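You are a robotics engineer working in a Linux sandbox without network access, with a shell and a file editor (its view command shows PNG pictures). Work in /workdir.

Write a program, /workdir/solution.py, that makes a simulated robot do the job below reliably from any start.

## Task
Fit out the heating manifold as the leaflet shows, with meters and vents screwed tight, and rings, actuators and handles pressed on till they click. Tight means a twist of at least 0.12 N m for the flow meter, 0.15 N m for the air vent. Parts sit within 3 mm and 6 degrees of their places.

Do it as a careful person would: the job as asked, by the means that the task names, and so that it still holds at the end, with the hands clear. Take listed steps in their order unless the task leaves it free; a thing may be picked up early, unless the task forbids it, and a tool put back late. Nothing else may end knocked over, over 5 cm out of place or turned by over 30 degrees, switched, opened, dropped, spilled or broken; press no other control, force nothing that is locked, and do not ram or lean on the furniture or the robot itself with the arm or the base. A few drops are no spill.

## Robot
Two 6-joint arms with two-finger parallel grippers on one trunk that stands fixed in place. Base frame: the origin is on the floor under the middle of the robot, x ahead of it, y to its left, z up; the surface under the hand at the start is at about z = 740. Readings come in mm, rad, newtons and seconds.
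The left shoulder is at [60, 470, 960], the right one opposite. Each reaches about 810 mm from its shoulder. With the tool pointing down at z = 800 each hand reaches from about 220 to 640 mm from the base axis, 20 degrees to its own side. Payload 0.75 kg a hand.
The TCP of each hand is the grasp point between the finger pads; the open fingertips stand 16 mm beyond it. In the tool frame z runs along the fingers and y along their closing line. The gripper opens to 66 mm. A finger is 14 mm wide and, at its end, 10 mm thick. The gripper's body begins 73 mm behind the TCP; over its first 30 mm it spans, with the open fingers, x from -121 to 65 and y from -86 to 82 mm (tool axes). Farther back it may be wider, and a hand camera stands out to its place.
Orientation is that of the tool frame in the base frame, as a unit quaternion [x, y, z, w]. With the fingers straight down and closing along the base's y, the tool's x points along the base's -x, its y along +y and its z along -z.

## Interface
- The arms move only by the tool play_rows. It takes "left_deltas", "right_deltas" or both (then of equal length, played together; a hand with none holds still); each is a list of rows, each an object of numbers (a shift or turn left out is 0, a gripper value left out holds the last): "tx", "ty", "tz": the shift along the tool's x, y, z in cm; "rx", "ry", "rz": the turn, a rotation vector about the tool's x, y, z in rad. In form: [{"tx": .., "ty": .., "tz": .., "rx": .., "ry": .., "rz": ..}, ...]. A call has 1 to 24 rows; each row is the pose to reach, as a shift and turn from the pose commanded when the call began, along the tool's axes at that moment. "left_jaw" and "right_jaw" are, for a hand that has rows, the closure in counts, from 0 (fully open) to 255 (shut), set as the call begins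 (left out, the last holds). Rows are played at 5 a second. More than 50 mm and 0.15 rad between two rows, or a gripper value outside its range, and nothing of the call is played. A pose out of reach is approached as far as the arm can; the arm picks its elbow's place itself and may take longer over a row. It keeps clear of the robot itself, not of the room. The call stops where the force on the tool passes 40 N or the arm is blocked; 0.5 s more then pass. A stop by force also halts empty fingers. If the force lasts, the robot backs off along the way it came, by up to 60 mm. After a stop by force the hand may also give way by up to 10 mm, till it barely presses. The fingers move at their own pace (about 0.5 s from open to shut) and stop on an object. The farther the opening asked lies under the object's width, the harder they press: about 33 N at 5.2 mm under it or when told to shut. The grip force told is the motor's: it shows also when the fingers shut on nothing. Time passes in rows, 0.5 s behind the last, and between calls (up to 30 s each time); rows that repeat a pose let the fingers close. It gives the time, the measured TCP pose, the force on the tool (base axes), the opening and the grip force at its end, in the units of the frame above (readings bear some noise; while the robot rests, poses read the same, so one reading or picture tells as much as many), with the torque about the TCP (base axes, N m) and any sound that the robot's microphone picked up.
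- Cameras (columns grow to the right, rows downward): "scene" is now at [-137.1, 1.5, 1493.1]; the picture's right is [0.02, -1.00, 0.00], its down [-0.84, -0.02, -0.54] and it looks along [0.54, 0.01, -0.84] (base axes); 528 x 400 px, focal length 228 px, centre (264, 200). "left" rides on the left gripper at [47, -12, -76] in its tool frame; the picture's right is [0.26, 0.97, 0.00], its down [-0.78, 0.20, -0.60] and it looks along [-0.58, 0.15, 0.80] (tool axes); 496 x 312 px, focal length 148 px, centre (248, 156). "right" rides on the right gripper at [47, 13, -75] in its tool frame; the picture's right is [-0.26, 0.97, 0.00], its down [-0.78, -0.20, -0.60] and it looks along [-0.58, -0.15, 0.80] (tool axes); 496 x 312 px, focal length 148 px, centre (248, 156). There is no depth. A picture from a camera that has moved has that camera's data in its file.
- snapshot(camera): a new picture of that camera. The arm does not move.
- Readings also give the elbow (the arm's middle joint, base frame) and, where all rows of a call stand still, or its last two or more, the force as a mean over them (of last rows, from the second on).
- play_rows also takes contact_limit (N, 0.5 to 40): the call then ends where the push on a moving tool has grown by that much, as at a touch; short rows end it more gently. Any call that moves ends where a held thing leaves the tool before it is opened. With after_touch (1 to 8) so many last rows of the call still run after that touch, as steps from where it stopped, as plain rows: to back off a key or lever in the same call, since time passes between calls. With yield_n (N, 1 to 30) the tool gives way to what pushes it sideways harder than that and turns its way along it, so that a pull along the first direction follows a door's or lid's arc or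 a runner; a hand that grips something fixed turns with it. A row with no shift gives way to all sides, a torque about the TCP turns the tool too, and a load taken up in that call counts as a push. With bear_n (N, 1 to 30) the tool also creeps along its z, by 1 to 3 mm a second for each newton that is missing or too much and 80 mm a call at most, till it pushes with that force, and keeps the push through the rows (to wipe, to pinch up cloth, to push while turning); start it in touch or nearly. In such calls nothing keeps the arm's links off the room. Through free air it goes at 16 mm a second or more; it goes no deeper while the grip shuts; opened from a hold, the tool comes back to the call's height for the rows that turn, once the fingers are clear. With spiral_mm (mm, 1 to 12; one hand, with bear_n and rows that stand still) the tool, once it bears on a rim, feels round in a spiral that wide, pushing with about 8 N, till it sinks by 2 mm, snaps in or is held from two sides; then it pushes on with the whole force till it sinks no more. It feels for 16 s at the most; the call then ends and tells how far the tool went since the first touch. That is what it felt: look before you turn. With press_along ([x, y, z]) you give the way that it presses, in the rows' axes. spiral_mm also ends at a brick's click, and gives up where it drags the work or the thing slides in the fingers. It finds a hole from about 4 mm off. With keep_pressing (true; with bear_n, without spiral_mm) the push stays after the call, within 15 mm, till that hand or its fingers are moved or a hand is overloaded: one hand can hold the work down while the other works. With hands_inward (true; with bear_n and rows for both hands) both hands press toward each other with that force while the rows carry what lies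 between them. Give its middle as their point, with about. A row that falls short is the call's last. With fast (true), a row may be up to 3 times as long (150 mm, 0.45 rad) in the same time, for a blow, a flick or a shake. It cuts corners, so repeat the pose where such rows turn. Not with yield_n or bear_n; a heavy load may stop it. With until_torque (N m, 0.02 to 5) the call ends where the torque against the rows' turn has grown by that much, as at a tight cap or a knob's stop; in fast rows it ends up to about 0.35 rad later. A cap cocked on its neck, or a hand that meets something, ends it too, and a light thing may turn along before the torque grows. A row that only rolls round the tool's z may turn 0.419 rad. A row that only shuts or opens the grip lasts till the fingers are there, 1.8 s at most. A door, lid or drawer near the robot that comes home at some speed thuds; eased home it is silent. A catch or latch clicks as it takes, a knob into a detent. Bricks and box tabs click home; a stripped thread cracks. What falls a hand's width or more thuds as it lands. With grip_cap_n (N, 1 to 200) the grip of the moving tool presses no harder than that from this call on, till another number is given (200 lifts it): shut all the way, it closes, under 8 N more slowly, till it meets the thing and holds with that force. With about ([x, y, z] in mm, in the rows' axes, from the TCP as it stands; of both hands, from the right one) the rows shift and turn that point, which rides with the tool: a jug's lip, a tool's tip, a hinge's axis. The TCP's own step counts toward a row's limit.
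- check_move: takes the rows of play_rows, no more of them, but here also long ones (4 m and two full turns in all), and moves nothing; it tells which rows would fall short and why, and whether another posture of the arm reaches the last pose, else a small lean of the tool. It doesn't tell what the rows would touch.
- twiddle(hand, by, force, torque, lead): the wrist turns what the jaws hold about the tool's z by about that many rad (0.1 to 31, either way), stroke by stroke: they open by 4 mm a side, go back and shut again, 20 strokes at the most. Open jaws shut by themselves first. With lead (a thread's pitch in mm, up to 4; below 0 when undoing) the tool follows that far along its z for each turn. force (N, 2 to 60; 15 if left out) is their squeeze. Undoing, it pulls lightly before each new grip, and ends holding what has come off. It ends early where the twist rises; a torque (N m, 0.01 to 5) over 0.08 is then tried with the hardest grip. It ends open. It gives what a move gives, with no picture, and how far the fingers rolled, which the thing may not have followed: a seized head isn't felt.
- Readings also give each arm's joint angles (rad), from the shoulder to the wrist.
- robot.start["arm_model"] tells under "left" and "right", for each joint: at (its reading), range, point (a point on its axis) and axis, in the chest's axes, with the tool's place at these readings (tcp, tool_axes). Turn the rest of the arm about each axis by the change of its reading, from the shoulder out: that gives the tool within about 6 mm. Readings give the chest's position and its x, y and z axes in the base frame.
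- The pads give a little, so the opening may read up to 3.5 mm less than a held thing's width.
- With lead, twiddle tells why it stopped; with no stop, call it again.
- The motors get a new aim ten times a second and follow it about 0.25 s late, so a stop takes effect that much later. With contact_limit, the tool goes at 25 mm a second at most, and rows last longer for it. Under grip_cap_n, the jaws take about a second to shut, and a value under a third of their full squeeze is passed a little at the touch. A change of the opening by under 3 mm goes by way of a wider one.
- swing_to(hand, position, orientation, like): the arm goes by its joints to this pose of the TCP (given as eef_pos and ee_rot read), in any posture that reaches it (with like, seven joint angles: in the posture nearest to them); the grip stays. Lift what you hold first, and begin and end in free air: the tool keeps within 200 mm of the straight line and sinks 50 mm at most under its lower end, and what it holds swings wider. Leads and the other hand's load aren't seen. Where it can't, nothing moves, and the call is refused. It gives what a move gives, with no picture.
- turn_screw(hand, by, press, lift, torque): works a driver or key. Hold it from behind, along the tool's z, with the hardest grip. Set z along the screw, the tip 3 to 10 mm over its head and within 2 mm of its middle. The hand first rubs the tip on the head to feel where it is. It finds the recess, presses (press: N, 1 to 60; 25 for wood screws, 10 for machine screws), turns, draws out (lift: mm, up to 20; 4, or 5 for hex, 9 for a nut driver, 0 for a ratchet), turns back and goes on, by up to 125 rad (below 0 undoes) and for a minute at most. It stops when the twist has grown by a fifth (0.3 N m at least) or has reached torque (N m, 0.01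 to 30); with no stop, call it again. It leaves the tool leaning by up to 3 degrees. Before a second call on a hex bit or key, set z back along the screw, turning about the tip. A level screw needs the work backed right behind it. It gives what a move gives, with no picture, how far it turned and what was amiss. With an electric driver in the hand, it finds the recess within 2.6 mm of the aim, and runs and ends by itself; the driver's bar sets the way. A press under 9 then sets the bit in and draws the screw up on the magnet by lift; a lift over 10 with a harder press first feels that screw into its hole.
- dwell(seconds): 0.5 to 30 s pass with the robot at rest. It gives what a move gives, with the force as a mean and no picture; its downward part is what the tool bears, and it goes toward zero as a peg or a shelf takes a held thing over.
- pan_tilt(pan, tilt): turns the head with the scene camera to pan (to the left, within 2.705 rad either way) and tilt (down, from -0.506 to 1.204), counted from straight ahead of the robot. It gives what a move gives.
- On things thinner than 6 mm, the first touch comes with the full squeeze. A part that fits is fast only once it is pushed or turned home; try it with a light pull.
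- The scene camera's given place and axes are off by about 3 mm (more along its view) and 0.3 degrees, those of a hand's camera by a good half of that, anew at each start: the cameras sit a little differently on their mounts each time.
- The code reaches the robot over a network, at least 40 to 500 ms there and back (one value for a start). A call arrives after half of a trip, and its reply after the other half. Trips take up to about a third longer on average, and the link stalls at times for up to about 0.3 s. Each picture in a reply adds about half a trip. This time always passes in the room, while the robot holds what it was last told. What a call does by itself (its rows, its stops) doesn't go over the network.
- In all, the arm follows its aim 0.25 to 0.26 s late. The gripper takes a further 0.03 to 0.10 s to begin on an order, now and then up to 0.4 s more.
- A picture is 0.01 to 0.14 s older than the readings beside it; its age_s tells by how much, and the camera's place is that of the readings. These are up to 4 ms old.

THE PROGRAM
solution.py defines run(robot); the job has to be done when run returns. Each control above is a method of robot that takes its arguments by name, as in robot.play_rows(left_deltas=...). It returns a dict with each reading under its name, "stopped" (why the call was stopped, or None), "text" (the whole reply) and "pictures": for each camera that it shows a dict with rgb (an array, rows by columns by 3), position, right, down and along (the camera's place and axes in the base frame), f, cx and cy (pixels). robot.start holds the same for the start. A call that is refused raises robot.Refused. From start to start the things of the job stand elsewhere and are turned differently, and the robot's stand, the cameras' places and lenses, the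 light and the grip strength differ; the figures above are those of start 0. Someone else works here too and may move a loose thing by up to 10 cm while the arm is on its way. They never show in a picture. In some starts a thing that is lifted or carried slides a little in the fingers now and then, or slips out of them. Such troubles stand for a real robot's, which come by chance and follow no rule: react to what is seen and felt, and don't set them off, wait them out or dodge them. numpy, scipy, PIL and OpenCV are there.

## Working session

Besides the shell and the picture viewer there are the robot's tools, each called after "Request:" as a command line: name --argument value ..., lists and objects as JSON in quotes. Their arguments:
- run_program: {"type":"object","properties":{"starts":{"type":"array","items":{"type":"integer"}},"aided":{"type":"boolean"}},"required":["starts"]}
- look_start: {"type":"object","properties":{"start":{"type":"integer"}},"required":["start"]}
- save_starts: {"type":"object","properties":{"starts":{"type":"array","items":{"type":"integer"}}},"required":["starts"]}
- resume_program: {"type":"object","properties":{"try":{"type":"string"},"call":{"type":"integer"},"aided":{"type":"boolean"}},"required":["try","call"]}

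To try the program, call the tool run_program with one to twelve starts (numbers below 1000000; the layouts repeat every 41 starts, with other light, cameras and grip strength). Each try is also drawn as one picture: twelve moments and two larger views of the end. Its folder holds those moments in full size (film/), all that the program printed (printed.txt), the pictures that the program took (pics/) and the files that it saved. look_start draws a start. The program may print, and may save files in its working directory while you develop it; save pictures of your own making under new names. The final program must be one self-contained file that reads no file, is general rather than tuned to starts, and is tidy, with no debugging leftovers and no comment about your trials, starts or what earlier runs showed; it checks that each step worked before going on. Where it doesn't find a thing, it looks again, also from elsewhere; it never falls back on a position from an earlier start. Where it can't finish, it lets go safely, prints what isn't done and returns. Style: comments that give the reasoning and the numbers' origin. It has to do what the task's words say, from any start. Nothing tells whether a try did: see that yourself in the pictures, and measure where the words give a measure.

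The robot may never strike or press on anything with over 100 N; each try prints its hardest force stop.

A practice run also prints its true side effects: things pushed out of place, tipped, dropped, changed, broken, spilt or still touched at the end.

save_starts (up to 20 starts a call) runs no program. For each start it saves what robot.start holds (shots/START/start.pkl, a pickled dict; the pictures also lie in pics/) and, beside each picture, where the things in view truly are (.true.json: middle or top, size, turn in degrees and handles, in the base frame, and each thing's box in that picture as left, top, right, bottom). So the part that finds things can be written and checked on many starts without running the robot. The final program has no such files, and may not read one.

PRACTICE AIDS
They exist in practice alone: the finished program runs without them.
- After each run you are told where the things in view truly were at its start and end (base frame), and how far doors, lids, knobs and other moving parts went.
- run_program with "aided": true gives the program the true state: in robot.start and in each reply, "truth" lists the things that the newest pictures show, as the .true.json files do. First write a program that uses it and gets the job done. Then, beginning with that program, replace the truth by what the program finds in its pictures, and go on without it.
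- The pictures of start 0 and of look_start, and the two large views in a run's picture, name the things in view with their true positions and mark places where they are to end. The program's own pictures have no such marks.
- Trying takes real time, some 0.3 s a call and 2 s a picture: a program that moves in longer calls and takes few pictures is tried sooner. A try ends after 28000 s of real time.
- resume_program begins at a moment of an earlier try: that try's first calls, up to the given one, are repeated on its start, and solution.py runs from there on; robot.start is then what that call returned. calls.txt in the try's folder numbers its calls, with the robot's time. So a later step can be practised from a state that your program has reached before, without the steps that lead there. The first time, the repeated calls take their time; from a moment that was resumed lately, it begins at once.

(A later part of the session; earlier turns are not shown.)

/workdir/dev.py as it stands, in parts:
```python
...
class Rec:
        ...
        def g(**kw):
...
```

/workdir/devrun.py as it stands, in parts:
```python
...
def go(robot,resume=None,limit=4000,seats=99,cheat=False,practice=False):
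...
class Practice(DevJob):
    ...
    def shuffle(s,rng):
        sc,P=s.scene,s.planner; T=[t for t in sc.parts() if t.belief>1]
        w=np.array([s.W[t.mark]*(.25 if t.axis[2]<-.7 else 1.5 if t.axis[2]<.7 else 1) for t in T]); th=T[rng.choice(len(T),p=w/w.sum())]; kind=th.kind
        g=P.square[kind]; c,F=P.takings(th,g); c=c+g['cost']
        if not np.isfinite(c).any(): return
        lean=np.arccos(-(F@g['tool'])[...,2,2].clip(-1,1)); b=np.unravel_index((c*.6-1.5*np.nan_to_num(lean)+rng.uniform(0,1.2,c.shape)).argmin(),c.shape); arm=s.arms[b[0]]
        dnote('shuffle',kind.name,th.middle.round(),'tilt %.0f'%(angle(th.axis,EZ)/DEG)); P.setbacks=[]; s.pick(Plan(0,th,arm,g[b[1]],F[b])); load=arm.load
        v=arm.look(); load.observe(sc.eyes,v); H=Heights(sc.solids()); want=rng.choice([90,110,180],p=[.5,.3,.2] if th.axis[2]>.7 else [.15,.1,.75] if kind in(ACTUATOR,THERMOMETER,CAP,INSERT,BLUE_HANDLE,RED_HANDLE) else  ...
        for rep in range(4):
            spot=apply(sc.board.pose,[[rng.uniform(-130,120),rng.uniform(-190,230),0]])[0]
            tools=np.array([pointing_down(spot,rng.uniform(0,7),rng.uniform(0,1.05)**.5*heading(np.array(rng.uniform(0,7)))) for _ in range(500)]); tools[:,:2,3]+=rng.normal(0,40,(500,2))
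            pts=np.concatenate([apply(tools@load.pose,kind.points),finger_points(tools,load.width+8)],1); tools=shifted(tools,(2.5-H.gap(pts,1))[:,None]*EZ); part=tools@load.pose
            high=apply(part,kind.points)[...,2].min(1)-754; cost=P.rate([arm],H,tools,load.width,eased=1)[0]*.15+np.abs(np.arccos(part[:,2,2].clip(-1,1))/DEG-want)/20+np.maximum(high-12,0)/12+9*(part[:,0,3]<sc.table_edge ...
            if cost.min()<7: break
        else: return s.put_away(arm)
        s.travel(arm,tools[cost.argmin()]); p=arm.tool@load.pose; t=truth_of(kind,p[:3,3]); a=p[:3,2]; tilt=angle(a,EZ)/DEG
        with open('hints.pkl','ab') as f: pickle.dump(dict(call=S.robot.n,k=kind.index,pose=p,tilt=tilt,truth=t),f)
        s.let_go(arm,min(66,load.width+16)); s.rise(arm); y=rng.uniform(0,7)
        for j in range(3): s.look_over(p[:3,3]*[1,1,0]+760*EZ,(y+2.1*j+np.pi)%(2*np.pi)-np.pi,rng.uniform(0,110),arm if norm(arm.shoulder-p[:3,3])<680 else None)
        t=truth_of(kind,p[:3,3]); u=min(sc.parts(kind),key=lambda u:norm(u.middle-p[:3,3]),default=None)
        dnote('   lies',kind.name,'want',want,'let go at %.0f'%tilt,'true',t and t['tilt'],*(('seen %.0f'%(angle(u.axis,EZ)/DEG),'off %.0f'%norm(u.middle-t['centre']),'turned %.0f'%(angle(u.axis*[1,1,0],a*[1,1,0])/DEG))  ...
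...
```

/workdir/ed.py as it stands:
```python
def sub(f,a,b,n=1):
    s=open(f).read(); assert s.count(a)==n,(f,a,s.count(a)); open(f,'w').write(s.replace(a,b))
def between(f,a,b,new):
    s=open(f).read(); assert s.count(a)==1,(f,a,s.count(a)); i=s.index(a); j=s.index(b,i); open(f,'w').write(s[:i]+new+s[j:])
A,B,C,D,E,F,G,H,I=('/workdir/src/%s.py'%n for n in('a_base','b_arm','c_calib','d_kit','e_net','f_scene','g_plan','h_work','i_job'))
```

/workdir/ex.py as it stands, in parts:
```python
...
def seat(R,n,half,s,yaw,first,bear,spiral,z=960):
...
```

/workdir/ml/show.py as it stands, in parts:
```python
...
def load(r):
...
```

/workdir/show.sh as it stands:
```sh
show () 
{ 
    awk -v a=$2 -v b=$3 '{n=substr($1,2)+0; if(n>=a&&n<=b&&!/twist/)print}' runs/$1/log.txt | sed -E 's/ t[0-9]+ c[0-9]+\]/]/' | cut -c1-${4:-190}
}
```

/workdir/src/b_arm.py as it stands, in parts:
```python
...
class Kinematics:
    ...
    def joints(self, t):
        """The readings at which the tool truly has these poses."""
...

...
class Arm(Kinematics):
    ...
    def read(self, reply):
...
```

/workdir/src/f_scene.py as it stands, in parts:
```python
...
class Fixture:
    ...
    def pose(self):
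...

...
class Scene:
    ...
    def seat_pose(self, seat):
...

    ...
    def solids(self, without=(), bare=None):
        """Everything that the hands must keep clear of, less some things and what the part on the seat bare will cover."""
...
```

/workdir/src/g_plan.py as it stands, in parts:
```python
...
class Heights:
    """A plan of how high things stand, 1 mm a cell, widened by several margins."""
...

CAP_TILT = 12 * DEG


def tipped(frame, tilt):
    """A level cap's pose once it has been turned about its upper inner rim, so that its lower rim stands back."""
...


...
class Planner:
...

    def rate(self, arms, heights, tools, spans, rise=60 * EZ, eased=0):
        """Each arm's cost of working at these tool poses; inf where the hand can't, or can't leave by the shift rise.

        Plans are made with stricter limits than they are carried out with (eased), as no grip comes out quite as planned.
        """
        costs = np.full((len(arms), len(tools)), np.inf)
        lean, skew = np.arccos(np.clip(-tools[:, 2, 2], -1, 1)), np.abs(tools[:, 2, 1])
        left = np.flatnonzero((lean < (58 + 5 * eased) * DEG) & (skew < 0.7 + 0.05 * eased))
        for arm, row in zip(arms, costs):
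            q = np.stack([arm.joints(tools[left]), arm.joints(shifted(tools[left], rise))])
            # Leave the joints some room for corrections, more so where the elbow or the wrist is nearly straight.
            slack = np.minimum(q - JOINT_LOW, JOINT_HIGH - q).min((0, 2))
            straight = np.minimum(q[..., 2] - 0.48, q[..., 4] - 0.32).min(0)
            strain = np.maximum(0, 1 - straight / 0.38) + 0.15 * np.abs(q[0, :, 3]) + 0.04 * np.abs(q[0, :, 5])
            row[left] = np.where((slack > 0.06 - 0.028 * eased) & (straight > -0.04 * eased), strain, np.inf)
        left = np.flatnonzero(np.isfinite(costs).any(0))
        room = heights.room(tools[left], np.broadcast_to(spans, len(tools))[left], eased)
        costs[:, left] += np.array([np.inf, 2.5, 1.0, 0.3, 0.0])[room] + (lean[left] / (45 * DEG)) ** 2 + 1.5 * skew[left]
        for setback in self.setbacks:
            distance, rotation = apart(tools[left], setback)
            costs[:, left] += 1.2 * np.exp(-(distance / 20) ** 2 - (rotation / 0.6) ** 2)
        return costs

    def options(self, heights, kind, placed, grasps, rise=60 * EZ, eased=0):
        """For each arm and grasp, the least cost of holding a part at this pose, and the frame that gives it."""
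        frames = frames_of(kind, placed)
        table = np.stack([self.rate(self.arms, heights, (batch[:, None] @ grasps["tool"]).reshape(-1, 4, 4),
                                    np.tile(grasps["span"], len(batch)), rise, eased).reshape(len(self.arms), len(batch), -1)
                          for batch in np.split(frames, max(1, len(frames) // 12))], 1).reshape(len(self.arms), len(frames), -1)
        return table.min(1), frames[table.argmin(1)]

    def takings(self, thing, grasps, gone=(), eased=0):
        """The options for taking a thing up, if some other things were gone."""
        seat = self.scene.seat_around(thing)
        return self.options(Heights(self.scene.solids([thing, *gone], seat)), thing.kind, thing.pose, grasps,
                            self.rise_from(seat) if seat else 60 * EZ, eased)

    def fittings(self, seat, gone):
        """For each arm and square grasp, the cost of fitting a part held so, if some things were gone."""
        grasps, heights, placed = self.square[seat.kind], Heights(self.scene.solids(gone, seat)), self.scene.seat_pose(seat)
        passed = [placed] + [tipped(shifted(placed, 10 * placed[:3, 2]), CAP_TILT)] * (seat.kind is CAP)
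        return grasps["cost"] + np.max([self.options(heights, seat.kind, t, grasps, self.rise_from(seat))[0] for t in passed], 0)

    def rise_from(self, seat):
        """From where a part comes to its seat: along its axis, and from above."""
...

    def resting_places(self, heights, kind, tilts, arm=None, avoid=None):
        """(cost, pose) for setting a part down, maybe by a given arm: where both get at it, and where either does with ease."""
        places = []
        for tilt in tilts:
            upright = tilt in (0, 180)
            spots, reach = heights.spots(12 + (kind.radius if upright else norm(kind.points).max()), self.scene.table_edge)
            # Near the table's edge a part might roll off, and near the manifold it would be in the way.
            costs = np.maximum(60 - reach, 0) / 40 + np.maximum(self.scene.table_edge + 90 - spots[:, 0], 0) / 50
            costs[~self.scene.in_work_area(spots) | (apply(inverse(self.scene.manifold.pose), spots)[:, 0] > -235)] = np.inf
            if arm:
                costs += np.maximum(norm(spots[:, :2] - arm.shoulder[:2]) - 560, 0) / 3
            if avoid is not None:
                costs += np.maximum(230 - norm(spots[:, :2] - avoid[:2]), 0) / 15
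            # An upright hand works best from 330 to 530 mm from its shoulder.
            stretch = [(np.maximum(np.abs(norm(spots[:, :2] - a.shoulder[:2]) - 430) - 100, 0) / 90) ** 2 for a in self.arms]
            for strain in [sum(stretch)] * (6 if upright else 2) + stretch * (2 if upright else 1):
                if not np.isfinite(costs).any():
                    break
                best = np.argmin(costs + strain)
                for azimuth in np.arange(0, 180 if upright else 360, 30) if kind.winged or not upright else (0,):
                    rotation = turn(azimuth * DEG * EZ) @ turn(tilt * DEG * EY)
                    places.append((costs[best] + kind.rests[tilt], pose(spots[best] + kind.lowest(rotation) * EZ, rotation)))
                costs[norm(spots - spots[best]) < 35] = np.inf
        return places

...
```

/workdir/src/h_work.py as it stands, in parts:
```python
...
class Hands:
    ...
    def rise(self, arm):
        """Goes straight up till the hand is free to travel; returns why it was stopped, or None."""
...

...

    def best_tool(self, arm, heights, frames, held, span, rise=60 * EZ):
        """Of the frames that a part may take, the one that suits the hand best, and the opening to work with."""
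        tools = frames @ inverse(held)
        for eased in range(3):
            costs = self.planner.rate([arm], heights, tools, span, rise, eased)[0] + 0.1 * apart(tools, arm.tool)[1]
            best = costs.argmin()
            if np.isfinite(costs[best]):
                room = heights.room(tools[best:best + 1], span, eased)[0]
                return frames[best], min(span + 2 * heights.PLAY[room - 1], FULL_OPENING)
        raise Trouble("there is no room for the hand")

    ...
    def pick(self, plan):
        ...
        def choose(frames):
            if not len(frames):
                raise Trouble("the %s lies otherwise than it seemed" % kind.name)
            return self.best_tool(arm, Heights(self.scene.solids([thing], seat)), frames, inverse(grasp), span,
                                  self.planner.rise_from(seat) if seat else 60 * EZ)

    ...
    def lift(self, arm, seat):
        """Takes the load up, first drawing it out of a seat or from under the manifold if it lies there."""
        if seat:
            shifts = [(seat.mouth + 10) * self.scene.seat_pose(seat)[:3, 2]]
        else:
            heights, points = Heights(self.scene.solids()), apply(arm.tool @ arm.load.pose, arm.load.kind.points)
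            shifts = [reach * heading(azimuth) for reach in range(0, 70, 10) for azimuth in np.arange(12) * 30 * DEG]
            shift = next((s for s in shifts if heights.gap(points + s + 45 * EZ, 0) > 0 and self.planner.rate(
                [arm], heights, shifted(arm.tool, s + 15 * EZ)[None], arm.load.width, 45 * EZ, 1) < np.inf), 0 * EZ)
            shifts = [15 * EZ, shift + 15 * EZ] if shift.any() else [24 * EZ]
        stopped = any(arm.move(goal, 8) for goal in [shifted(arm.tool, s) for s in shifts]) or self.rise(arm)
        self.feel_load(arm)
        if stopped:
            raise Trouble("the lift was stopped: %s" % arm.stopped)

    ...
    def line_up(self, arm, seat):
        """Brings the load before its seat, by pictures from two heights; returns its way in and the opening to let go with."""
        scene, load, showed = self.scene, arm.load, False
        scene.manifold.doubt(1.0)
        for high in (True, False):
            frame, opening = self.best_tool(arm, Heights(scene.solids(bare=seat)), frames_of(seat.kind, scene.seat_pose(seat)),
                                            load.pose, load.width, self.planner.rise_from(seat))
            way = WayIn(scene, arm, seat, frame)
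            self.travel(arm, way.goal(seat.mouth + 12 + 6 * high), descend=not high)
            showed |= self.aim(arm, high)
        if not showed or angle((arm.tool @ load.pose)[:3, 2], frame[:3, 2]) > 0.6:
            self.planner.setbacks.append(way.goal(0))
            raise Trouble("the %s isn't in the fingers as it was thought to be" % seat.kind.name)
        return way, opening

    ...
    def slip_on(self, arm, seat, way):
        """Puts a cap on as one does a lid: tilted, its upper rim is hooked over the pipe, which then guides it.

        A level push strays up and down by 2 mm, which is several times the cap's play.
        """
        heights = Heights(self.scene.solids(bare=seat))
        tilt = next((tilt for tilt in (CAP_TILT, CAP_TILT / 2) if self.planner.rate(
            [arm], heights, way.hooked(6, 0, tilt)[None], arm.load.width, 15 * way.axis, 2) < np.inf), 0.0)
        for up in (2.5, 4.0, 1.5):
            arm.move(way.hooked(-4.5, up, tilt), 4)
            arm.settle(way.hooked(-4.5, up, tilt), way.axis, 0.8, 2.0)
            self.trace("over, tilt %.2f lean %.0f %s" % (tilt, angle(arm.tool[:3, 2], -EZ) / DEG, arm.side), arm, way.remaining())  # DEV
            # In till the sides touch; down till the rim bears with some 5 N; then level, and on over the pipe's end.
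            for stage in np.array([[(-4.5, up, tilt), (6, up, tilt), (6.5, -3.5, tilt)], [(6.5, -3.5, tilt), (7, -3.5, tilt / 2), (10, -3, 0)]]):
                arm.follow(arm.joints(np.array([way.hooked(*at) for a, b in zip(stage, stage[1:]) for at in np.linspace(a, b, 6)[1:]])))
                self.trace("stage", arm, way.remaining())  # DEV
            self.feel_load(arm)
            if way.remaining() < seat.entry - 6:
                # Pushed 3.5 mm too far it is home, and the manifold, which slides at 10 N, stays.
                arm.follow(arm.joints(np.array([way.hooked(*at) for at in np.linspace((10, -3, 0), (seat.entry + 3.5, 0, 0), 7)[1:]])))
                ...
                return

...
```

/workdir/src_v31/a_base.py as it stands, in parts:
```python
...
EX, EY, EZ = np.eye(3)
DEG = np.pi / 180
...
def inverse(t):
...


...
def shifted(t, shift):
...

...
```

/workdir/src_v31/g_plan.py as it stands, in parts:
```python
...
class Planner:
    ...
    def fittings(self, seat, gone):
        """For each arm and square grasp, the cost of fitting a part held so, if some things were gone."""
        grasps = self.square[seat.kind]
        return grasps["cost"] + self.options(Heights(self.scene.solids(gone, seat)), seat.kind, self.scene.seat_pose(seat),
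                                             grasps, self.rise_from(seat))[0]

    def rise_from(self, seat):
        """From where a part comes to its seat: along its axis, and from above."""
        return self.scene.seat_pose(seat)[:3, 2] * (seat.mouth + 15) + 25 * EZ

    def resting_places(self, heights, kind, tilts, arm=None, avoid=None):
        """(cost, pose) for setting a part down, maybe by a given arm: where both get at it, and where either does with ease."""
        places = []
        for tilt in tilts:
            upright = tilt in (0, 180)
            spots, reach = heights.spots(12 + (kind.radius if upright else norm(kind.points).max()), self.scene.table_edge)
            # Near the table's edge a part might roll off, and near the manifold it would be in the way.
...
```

Request:
run_program --starts '[177,178]' --aided true

```text
start 177: the program ran to its end; ended at 954 s after 472 calls; force stops 0; side effects: none; picture: runs/032_start177/film.png
truly, at the start (base frame, mm): valve insert middle [392.0, 114.0, 769.0], turned -126.0 degrees; valve insert middle [463.0, 224.0, 769.0], turned -108.0 degrees; valve insert middle [429.0, 345.0, 755.0], turned -152.0 degrees; dial thermometer middle [305.0, -66.0, 757.0], turned -69.0 degrees; inlet cap middle [457.0, 95.0, 764.0], turned -106.0 degrees; dial thermometer middle [303.0, 103.0, 757.0], turned 45.0 degrees; inlet cap middle [486.0, -42.0, 757.0], turned 2.0 degrees; flow meter middle [340.0, 366.0, 776.0], turned 10.0 degrees; lock ring middle [377.0, 302.0, 760.0], turned 9.0 degrees; valve actuator middle [371.0, 26.0, 780.0], turned 143.0 degrees; flow meter middle [617.0, 247.0, 776.0], turned -45.0 degrees; lock ring middle [476.0, 379.0, 746.0], turned -85.0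 degrees; valve actuator middle [389.0, -48.0, 766.0], turned 141.0 degrees; flow meter middle [633.0, 299.0, 776.0], turned -116.0 degrees; lock ring middle [414.0, 192.0, 760.0], turned -65.0 degrees; valve actuator middle [547.0, -57.0, 766.0], turned 20.0 degrees
truly, at the end (base frame, mm): valve insert middle [392.0, 114.0, 769.0], turned -126.0 degrees; valve insert middle [463.0, 224.0, 769.0], turned -108.0 degrees; valve insert middle [449.0, 72.0, 766.0], turned 122.0 degrees; dial thermometer middle [305.0, -66.0, 757.0], turned -69.0 degrees; inlet cap middle [518.0, 201.0, 773.0], turned -38.0 degrees; dial thermometer middle [468.0, 309.0, 767.0], turned 75.0 degrees; inlet cap middle [442.0, 343.0, 759.0], turned -137.0 degrees; flow meter middle [340.0, 366.0, 776.0], turned 10.0 degrees; lock ring middle [377.0, 302.0, 760.0], turned 9.0 degrees; valve actuator middle [472.0, 127.0, 774.0], turned -10.0 degrees; flow meter middle [617.0, 247.0, 776.0], turned -45.0 degrees; lock ring middle [390.0, 188.0, 768.0], turned -55.0 degrees; valve actuator middle [350.0, 164.0, 774.0], turned 56.0 degrees; flow meter middle [633.0, 299.0, 776.0], turned -116.0 degrees; lock ring middle [422.0, 193.0, 760.0], turned -65.0 degrees; valve actuator middle [547.0, -57.0, 766.0], turned 20.0 degrees
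truly, parts that move: brown site box right inner wall turns from 90 (shut) to 0 (open) degrees: 0 at the start, 0 to 0 on the way, 0 at the end; brown site box right wall top turns from 90 (shut) to 0 (open) degrees: 0 at the start, 0 to 0 on the way, 0 at the end; brown site box right outer wall turns from 90 (shut) to 0 (open) degrees: 0 at the start, 0 to 0 on the way, 0 at the end; brown site box right back ear turns from 90 (shut) to 0 (open) degrees: 0 at the start, 0 to 0 on the way, 0 at the end; brown site box front wall turns from 90 (shut) to 0 (open) degrees: 0 at the start, 0 to 0 on the way, 0 at the end; brown site box right lid wing turns from 90 (shut) to 0 (open) degrees: 0 at the start, 0 to 0 on the way, 0 at the end; brown site box right front ear turns from 90 (shut) to 0 (open) degrees: -0 at the start, -0 to -0 on the way, -0 at the end

start 178: the program ran to its end; ended at 972 s after 453 calls; force stops 0; side effects: none; picture: runs/032_start178/film.png
truly, at the start (base frame, mm): valve insert middle [445.0, 41.0, 769.0], turned 38.0 degrees; valve insert middle [367.0, 18.0, 769.0], turned -152.0 degrees; valve insert middle [331.0, 299.0, 769.0], turned 116.0 degrees; dial thermometer middle [607.0, 289.0, 757.0], turned -4.0 degrees; inlet cap middle [414.0, 90.0, 764.0], turned -90.0 degrees; dial thermometer middle [435.0, 232.0, 771.0], turned 172.0 degrees; inlet cap middle [523.0, 287.0, 764.0], turned 37.0 degrees; flow meter middle [459.0, 162.0, 790.0], turned 13.0 degrees; lock ring middle [362.0, 243.0, 760.0], turned -54.0 degrees; valve actuator middle [505.0, 375.0, 766.0], turned -117.0 degrees; flow meter middle [357.0, 172.0, 790.0], turned -106.0 degrees; lock ring middle [342.0, 364.0, 746.0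], turned -175.0 degrees; valve actuator middle [635.0, 183.0, 760.0], turned 93.0 degrees; flow meter middle [565.0, 116.0, 790.0], turned -177.0 degrees; lock ring middle [296.0, 233.0, 746.0], turned -117.0 degrees; valve actuator middle [428.0, 377.0, 766.0], turned -93.0 degrees
truly, at the end (base frame, mm): valve insert middle [445.0, 41.0, 769.0], turned 38.0 degrees; valve insert middle [367.0, 18.0, 769.0], turned -152.0 degrees; valve insert middle [569.0, 202.0, 766.0], turned 177.0 degrees; dial thermometer middle [457.0, 219.0, 767.0], turned -78.0 degrees; inlet cap middle [500.0, -105.0, 820.0], turned 0.0 degrees; dial thermometer middle [431.0, -2.0, 774.0], turned 98.0 degrees; inlet cap middle [517.0, 197.0, 773.0], turned 136.0 degrees; flow meter middle [378.0, 294.0, 764.0], turned -166.0 degrees; lock ring middle [363.0, 236.0, 760.0], turned -45.0 degrees; valve actuator middle [413.0, 114.0, 774.0], turned -75.0 degrees; flow meter middle [357.0, 172.0, 790.0], turned -106.0 degrees; lock ring middle [340.0, 364.0, 746.0], turned -174.0 degrees; valve actuator middle [635.0, 183.0, 760.0], turned 93.0 degrees; flow meter middle [565.0, 116.0, 790.0], turned -177.0 degrees; lock ring middle [296.0, 233.0, 746.0], turned -117.0 degrees; valve actuator middle [339.0, 266.0, 774.0], turned 127.0 degrees
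truly, parts that move: brown site box right inner wall turns from 90 (shut) to 0 (open) degrees: 0 at the start, 0 to 0 on the way, 0 at the end; brown site box right wall top turns from 90 (shut) to 0 (open) degrees: 0 at the start, 0 to 0 on the way, 0 at the end; brown site box right outer wall turns from 90 (shut) to 0 (open) degrees: 0 at the start, 0 to 0 on the way, 0 at the end; brown site box right back ear turns from 90 (shut) to 0 (open) degrees: 0 at the start, 0 to 0 on the way, 0 at the end; brown site box front wall turns from 90 (shut) to 0 (open) degrees: 0 at the start, 0 to 0 on the way, 0 at the end; brown site box right lid wing turns from 90 (shut) to 0 (open) degrees: 0 at the start, 0 to 0 on the way, 0 at the end; brown site box lid turns from 90 (shut) to 0 (open) degrees: -0 at the start, -0 to -0 on the way, -0 at the end; brown site box tuck flap turns from 90 (shut) to 0 (open) degrees: -0 at the start, -0 to -0 on the way, -0 at the end
```

```bash
cd /workdir; . ./show.sh; for s in 177 178; do show 032_start$s 60 999 150 | grep -v "aim  marks\|release\|board \["; done
```

```text
[74 p32] calibration: 2945 pairs agree, to 0.50 mm
[74 p32] inlet cap on the red bar at -187: the left arm goes for the inlet cap at [480. -43. 757.]
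[103 p36]    over, tilt 0.10 lean 32 left left 22.0 F [-3.  2. -0.] w 37.3 slid [-0.8 -0.1] 2.1 true-est [6.5 2.8 0.2] tilt 81 84
[104 p36]    stage left 13.6 F [-4.  5.  2.] w 37.3 slid [-0.8 -0.1] 2.1 true-est [5.9 2.3 0.8] tilt 87 84
[105 p36]    stage left 9.9 F [ 2. -1.  2.] w 37.7 slid [-0.8 -0.1] 2.1 true-est [6.2 3.  1.1] tilt 102 90
[106 p36]    home left 4.1 F [-11.  16.   4.] w 37.4 slid [-0.8 -0.1] 2.1 true-est [5.9 2.8 1.9] tilt 101 89
[107 p36] the inlet cap on the red bar at -187 stuck 4 mm short
[119 p38]    over, tilt 0.10 lean 34 left left 23.3 F [-1.  0.  0.] w 37.7 slid [-1.6 -2.1] 9.5 true-est [5.9 0.6 0.3] tilt 88 84
[120 p38]    stage left 16.7 F [-1.  5.  2.] w 37.7 slid [-1.6 -2.1] 9.5 true-est [6.  1.3 0.6] tilt 89 84
[121 p38]    stage left 17.1 F [ 4. -2. -2.] w 37.7 slid [-1.6 -2.1] 9.5 true-est [6.4 0.9 0.4] tilt 94 89
[129 p38]    over, tilt 0.10 lean 34 left left 24.6 F [ 2. -4. -2.] w 37.7 slid [-1.6 -2.1] 9.5 true-est [6.6 1.2 0.3] tilt 89 84
[130 p38]    stage left 16.5 F [-6.  9.  4.] w 37.7 slid [-1.6 -2.1] 9.5 true-est [6.2 1.4 0.3] tilt 89 84
[131 p38]    stage left 16.8 F [ 3. -2. -1.] w 37.7 slid [-1.6 -2.1] 9.5 true-est [6.2 1.1 0.4] tilt 95 89
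[135 p38]    over, tilt 0.10 lean 34 left left 23.7 F [-3.  4.  0.] w 37.7 slid [-1.6 -2.1] 9.5 true-est [6.2 1.2 0.1] tilt 90 84
[136 p38]    stage left 16.6 F [-2.  5.  1.] w 37.7 slid [-1.6 -2.1] 9.5 true-est [5.9 1.3 0.2] tilt 90 84
[137 p38]    stage left 16.7 F [ 3. -1. -2.] w 37.7 slid [-1.6 -2.1] 9.5 true-est [6.6 1.3 0.6] tilt 95 89
[138 p38] the inlet cap on the red bar at -187 stuck 17 mm short
[148 p40] inlet cap on the red bar at -187: the left arm goes for the inlet cap at [552. 380. 759.]
[167 p44]    over, tilt 0.10 lean 36 left left 22.5 F [-4.  5.  1.] w 38.1 slid [-0.4  0.1] 1.7 true-est [6.3 1.3 0.6] tilt 86 84
[168 p44]    stage left 17.8 F [-2.  2.  1.] w 37.4 slid [-0.4  0.1] 1.7 true-est [5.8 1.2 0.3] tilt 89 84
[169 p44]    stage left 17.5 F [ 4. -2. -2.] w 37.4 slid [-0.4  0.1] 1.7 true-est [6.4 1.4 0.6] tilt 95 89
[176 p44]    over, tilt 0.10 lean 36 left left 21.5 F [-3.  4.  0.] w 37.4 slid [-0.4  0.1] 1.7 true-est [6.2 1.3 0.9] tilt 91 84
[177 p44]    stage left 17.4 F [-4.  5.  0.] w 37.4 slid [-0.4  0.1] 1.7 true-est [6.2 1.5 0.6] tilt 90 84
[178 p44]    stage left 16.3 F [ 1.  2. -2.] w 37.5 slid [-0.4  0.1] 1.7 true-est [6.6 1.6 0.2] tilt 98 89
[180 p44]    over, tilt 0.10 lean 36 left left 24.6 F [ 5. -5. -1.] w 37.5 slid [-0.4  0.1] 1.7 true-est [6.5 1.3 0.1] tilt 93 84
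[181 p44]    stage left 18.1 F [-4.  7.  1.] w 37.5 slid [-0.4  0.1] 1.7 true-est [6.3 0.8 0.4] tilt 93 84
[182 p44]    stage left 15.8 F [ 2.  1. -1.] w 37.5 slid [-0.4  0.1] 1.7 true-est [5.6 2.1 1.1] tilt 99 89
[183 p44] the inlet cap on the red bar at -187 stuck 16 mm short
[191 p46]    over, tilt 0.00 lean 42 left left 22.3 F [ 3. -3. -2.] w 37.5 slid [-0.3 -0.4] 11.6 true-est [6.1 1.5 0. ] tilt 89 90
[192 p46]    stage left 20.3 F [-2.  7.  2.] w 37.5 slid [-0.3 -0.4] 11.6 true-est [5.9 1.7 1. ] tilt 90 89
[193 p46]    stage left 20.1 F [-6. 14.  3.] w 37.5 slid [-0.3 -0.4] 11.6 true-est [5.5 0.9 0.3] tilt 90 89
[195 p46]    over, tilt 0.00 lean 42 left left 22.4 F [ 4. -6. -2.] w 37.5 slid [-0.3 -0.4] 11.6 true-est [6.1 1.4 1. ] tilt 91 90
[196 p46]    stage left 20.2 F [-3. 10.  3.] w 37.5 slid [-0.3 -0.4] 11.6 true-est [6.5 1.8 0.3] tilt 90 89
[197 p46]    stage left 20.0 F [-7. 14.  1.] w 37.5 slid [-0.3 -0.4] 11.6 true-est [5.7 1.  0.4] tilt 90 89
[204 p46]    over, tilt 0.00 lean 42 left left 21.1 F [ 0.  1. -1.] w 37.5 slid [-0.3 -0.4] 11.6 true-est [6.4 0.7 0.4] tilt 91 90
[205 p46]    stage left 20.1 F [-4.  9.  3.] w 37.5 slid [-0.3 -0.4] 11.6 true-est [6.3 0.9 0.7] tilt 91 89
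[206 p46]    stage left 20.2 F [-6. 12.  3.] w 37.5 slid [-0.3 -0.4] 11.6 true-est [5.6 0.9 0.7] tilt 90 89
[207 p46] the inlet cap on the red bar at -187 stuck 20 mm short
[217 p48] inlet cap on the red bar at -187: the left arm goes for the inlet cap at [554. 375. 759.]
[233 p52]    over, tilt 0.21 lean 38 left left 24.9 F [-5.  5. -0.] w 37.3 slid [-0.6 -0.3] 0.6 true-est [6.2 1.5 0.4] tilt 77 78
[234 p52]    stage left 12.4 F [ 1. -1.  2.] w 37.4 slid [-0.6 -0.3] 0.6 true-est [6.  1.  1.3] tilt 80 78
[235 p52]    stage left 6.0 F [ 4. -4. -0.] w 37.5 slid [-0.6 -0.3] 0.6 true-est [6.4 1.3 0.4] tilt 92 90
[236 p52]    home left -0.4 F [-7.  8.  1.] w 37.5 slid [-0.6 -0.3] 0.6 true-est [6.3 1.8 0.7] tilt 91 90
[242 p53]    inspect seen 1.00 out 0.6 sd 0.9 off 0.1 tilt 3 [6.2 1.3 0. ] 90
[242 p53] DONE inlet cap on the red bar at -187 [6.2 1.3 0. ] 90
[242 p53] inlet cap on the blue bar at -187: the left arm goes for the inlet cap at [452.  94. 764.]
[267 p57]    over, tilt 0.21 lean 38 left left 26.7 F [-1.  0. -1.] w 37.7 slid [0.1 0.1] 0.6 true-est [6.1 1.  0.2] tilt 77 78
[268 p57]    stage left 13.7 F [-3.  2.  1.] w 37.7 slid [0.1 0.1] 0.6 true-est [ 6.8  1.  -0.1] tilt 77 78
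[269 p57]    stage left 6.1 F [-0. -0.  2.] w 37.7 slid [0.1 0.1] 0.6 true-est [6.9 0.6 0.4] tilt 90 90
[270 p57]    home left -1.0 F [-4.  7.  1.] w 37.7 slid [0.1 0.1] 0.6 true-est [ 6.2  0.7 -0.3] tilt 90 90
[276 p58]    inspect seen 1.00 out 0.7 sd 0.9 off 1.1 tilt 5 [ 6.6 -0.3 -1. ] 90
[276 p58] DONE inlet cap on the blue bar at -187 [ 6.6 -0.3 -1. ] 90
[276 p58] shuffle actuator [383. -49. 766.] tilt 0
[303 p64]    lies actuator want 110 let go at 83 true 180 seen 0 off 151 turned 0
[303 p64] shuffle valve insert [426. 344. 755.] tilt 0
[328 p70]    lies valve insert want 110 let go at 71 true 81 seen 81 off 5 turned 4
[328 p70] shuffle inlet cap [ 493. -105.  820.] tilt 90
[352 p76]    lies inlet cap want 180 let go at 106 true 90 seen 38 off 3 turned 6
[352 p76] shuffle actuator [400.  10. 780.] tilt 0
[382 p82]    lies actuator want 110 let go at 82 true 90 seen 90 off 5 turned 10
[382 p82] shuffle thermometer [299. 103. 757.] tilt 0
[395 p84] the fingers closed to 0 mm on the thermometer, not to 38
[398 p85] shuffle inlet cap [ 397. -105.  800.] tilt 90
[420 p91]    lies inlet cap want 90 let go at 89 true 90 seen 90 off 6 turned 176
[420 p91] shuffle thermometer [288.  91. 756.] tilt 38
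[447 p97]    lies thermometer want 90 let go at 87 true 55 seen 56 off 4 turned 18
[447 p97] shuffle lock ring [473. 378. 746.] tilt 0
[470 p103]    lies lock ring want 90 let go at 76 true 90 seen 86 off 5 turned 163
[472 p103] END real 588 s; not done: ['flow meter on the red bar at 50', 'flow meter on the red bar at 0']
[74 p32] calibration: 3358 pairs agree, to 0.34 mm
[74 p32] looking for a actuator
[135 p57] inlet cap on the red bar at -187: the left arm goes for the inlet cap at [416.  87. 764.]
[157 p61]    over, tilt 0.21 lean 38 left left 25.4 F [-4.  5.  1.] w 37.4 slid [0.1 0.1] 0.2 true-est [-1.   3.8 -0.3] tilt 78 78
[158 p61]    stage left 13.4 F [-4.  5.  1.] w 37.4 slid [0.1 0.1] 0.2 true-est [-1.8  3.8 -0.4] tilt 78 78
[159 p61]    stage left 5.5 F [ 4. -4.  0.] w 37.4 slid [0.1 0.1] 0.2 true-est [-1.2  3.7 -0.1] tilt 90 90
[160 p61]    home left -0.9 F [-6.  9.  1.] w 37.4 slid [0.1 0.1] 0.2 true-est [-1.7  3.1 -0.7] tilt 90 89
[166 p62]    inspect seen 1.00 out 0.2 sd 0.9 off 0.2 tilt 4 [-1.2  2.5  0. ] 90
[166 p62] DONE inlet cap on the red bar at -187 [-1.2  2.5  0. ] 90
[166 p62] inlet cap on the blue bar at -187: the left arm goes for the inlet cap at [526. 284. 764.]
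[186 p66]    over, tilt 0.21 lean 49 left left 24.3 F [ 1. -1. -3.] w 37.6 slid [0.3 0. ] 2.9 true-est [-1.7  3.4  0.6] tilt 81 78
[187 p66]    stage left 13.7 F [-3.  3.  2.] w 37.6 slid [0.3 0. ] 2.9 true-est [-1.5  3.  -0.2] tilt 81 78
[188 p66]    stage left 5.3 F [ 0. -2.  0.] w 37.6 slid [0.3 0. ] 2.9 true-est [-0.7  3.4  0.1] tilt 93 90
[189 p66]    home left 0.1 F [-7. 13.  6.] w 37.6 slid [0.3 0. ] 2.9 true-est [-1.7  3.6  0.2] tilt 92 90
[195 p67]    inspect seen 1.00 out 1.1 sd 0.9 off 0.7 tilt 3 [-1.2  3.1  0. ] 90
[195 p67] DONE inlet cap on the blue bar at -187 [-1.2  3.1  0. ] 90
[195 p67] shuffle actuator [509. 372. 766.] tilt 0
[218 p73]    lies actuator want 90 let go at 74 true 90 seen 90 off 4 turned 1
[218 p73] shuffle thermometer [610. 286. 757.] tilt 0
[243 p79]    lies thermometer want 180 let go at 75 true 55 seen 56 off 4 turned 86
[243 p79] shuffle actuator [432. 374. 766.] tilt 0
[264 p84]    lies actuator want 90 let go at 89 true 90 seen 90 off 5 turned 180
[264 p84] shuffle thermometer [438. 230. 771.] tilt 0
[291 p90]    lies thermometer want 90 let go at 91 true 90 seen 90 off 5 turned 2
[291 p90] shuffle inlet cap [ 405. -107.  800.] tilt 90
[321 p96]    lies inlet cap want 180 let go at 92 true 90 seen 90 off 4 turned 3
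[321 p96] shuffle thermometer [543. 220. 773.] tilt 90
[345 p102]    lies thermometer want 110 let go at 88 true 90 seen 90 off 4 turned 2
[345 p102] shuffle actuator [568. 396. 760.] tilt 90
[368 p108]    lies actuator want 180 let go at 113 true 90 seen 90 off 4 turned 9
[368 p108] shuffle air vent [582.  -2. 787.] tilt 0
[373 p110] there is no room for the hand
[376 p111] shuffle thermometer [369. 343. 753.] tilt 56
[400 p117]    lies thermometer want 90 let go at 72 true 55 seen 56 off 4 turned 30
[400 p117] shuffle flow meter [462. 159. 790.] tilt 0
[424 p123]    lies flow meter want 90 let go at 91 true 96 seen 95 off 4 turned 2
[424 p123] shuffle valve insert [334. 297. 769.] tilt 0
[451 p129]    lies valve insert want 180 let go at 90 true 81 seen 81 off 4 turned 2
[453 p129] END real 549 s; not done: ['flow meter on the red bar at 50', 'flow meter on the red bar at 0']
```

```bash
cd /workdir; cat > e3.py <<'E'
from ed import *
sub(G,'CAP_TILT = 12 * DEG\n','CAP_TILT = 14 * DEG      # enough for the upper rim to lead the lower one by 8 mm\nSTRAIGHT_UP = pose(60 * EZ)\n')
between(G,'''        grasps, heights, placed = self.square[seat.kind]''','''    def resting_places''','''        grasps = self.square[seat.kind]
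        return grasps["cost"] + self.options(Heights(self.scene.solids(gone, seat)), seat.kind, self.scene.seat_pose(seat),
                                             grasps, self.away_from(seat))[0]

    def away_from(self, seat):
        """The move that takes a part from a seat, or from the ground, back along the way by which it comes."""
        if seat is None:
            return STRAIGHT_UP
        placed = self.scene.seat_pose(seat)
        if seat.kind is CAP:
            return tipped(shifted(placed, 12 * placed[:3, 2] + 4 * EZ), CAP_TILT) @ inverse(placed)
        return pose((seat.mouth + 40) * EZ)

''')
sub(G,'''spans, rise=60 * EZ, eased=0):
        """Each arm's cost of working at these tool poses; inf where the hand can't, or can't leave by the shift rise.''','''spans, away=STRAIGHT_UP, eased=0):
        """Each arm's cost of working at these tool poses; inf where the hand can't, or can't leave by the move away.''')
sub(G,'arm.joints(shifted(tools[left], rise))','arm.joints(away @ tools[left])')
sub(G,'''        room = heights.room(tools[left], np.broadcast_to(spans, len(tools))[left], eased)
''','''        passed = [tools[left]] if away[2, 2] == 1 else [tools[left], away @ tools[left]]      # a tilt needs room of its own
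        room = np.min([heights.room(t, np.broadcast_to(spans, len(tools))[left], eased) for t in passed], 0)
''')
sub(G,'grasps, rise=60 * EZ, eased=0','grasps, away=STRAIGHT_UP, eased=0')
sub(G,'len(batch)), rise, eased)','len(batch)), away, eased)')
sub(G,'''thing.pose, grasps,
                            self.rise_from(seat) if seat else 60 * EZ, eased)''','''thing.pose, grasps, self.away_from(seat), eased)''')
sub(H,'span, rise=60 * EZ):','span, away=STRAIGHT_UP):')
sub(H,'tools, span, rise, eased)','tools, span, away, eased)')
sub(H,'self.planner.rise_from(seat) if seat else 60 * EZ)','self.planner.away_from(seat))')
sub(H,'load.width, self.planner.rise_from(seat))','load.width, self.planner.away_from(seat))')
sub(H,'arm.load.width, 45 * EZ, 1)','arm.load.width, pose(45 * EZ), 1)')
between(H,'''        heights = Heights(self.scene.solids(bare=seat))
        tilt = next(''','''        for up in (2.5''','''        tilt = CAP_TILT
''')
sub('devrun.py',"b=np.unravel_index((c*.6-1.5*np.nan_to_num(lean)+rng.uniform(0,1.2,c.shape)).argmin(),c.shape); arm=s.arms[b[0]]","""want=rng.choice([90,115,180],p=[.4,.3,.3] if th.axis[2]>.7 else [.1,.1,.8] if kind in(ACTUATOR,THERMOMETER,CAP,INSERT,BLUE_HANDLE,RED_HANDLE) else [.6,.4,0])
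        b=np.unravel_index((c*.5-(4*g['tool'][:,2,2] if want>100 else 1.5*np.nan_to_num(lean))+rng.uniform(0,1.2,c.shape)).argmin(),c.shape); arm=s.arms[b[0]]""")
s=open('devrun.py').read(); i=s.index("; want=rng.choice([90,110,180]"); j=s.index("\n",i); open('devrun.py','w').write(s[:i]+s[j:])
E
python e3.py; grep -n "rise_from\|rise" src/g_plan.py; python -c "import devrun"; tail -n 2 ml/f2.log; tail -n 2 ml/d2.log; cp ml/F.pkl ml/F_v1.pkl; cp ml/D.pkl ml/D_v1.pkl; ls -la ml/f2.pkl; cp ml/f2.pkl ml/F.pkl
cat > solution.py <<'E'
import sys; sys.path.insert(0,'/workdir')
from devrun import go
def run(robot): go(robot,limit=950,practice=True)
E
cat > jobs1.sh <<'E'
cd /workdir/ml; python real.py 031_start134 031_start135 031_start136 031_start137 031_start138 031_start139 031_start140 031_start223 031_start225 031_start228 031_start229 031_start232 > real31.log 2>&1
E
```

```text
27000 4722 fn 0.013 fp 0.021 |R 0.49 1.1% 1.7 0.8 |S 0.51 1.2% 2.0 1.2 |H 0.45 1.0% 1.9 0.9 |HR 0.55 1.0% 1.8 0.7 |M 0.49 1.4%  VAL |R 0.58 1.2% 2.0 0.8 |S 0.56 1.4% 2.0 1.1 |H 0.55 1.2% 2.4 1.1 |HR 0.75 1.2% 2.0 0.8 |M 0.50 2.0%
28000 4882 fn 0.012 fp 0.020 |R 0.48 1.0% 1.7 0.8 |S 0.51 1.2% 2.0 1.3 |H 0.44 1.0% 1.9 0.8 |HR 0.53 1.0% 1.6 0.7 |M 0.49 1.4%  VAL |R 0.58 1.2% 2.0 0.8 |S 0.57 1.5% 2.1 1.1 |H 0.52 1.1% 2.3 1.0 |HR 0.73 1.3% 2.1 0.8 |M 0.51 2.0%
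7000 451 heat 1.143 fp 1.359 |R 4.7% 2.28 8.5 18.0 |S 7.2% 2.58 9.7 32.1 |M 9.9% 2.89 11.8 0.0  VAL heat 0.982 fp 1.014 |R 4.6% 2.37 8.2 18.4 |S 7.5% 2.43 10.0 29.7 |M 12.9% 3.09 11.3 0.0
8000 515 heat 1.167 fp 1.361 |R 5.5% 2.27 8.4 18.2 |S 7.2% 2.59 9.8 33.7 |M 10.1% 2.93 12.2 0.0  VAL heat 1.137 fp 1.612 |R 4.6% 2.53 8.8 19.0 |S 3.8% 2.53 9.9 29.6 |M 10.9% 3.01 11.0 0.0
-rw-r--r-- 1 agent agent 1785464 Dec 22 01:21 ml/f2.pkl
```

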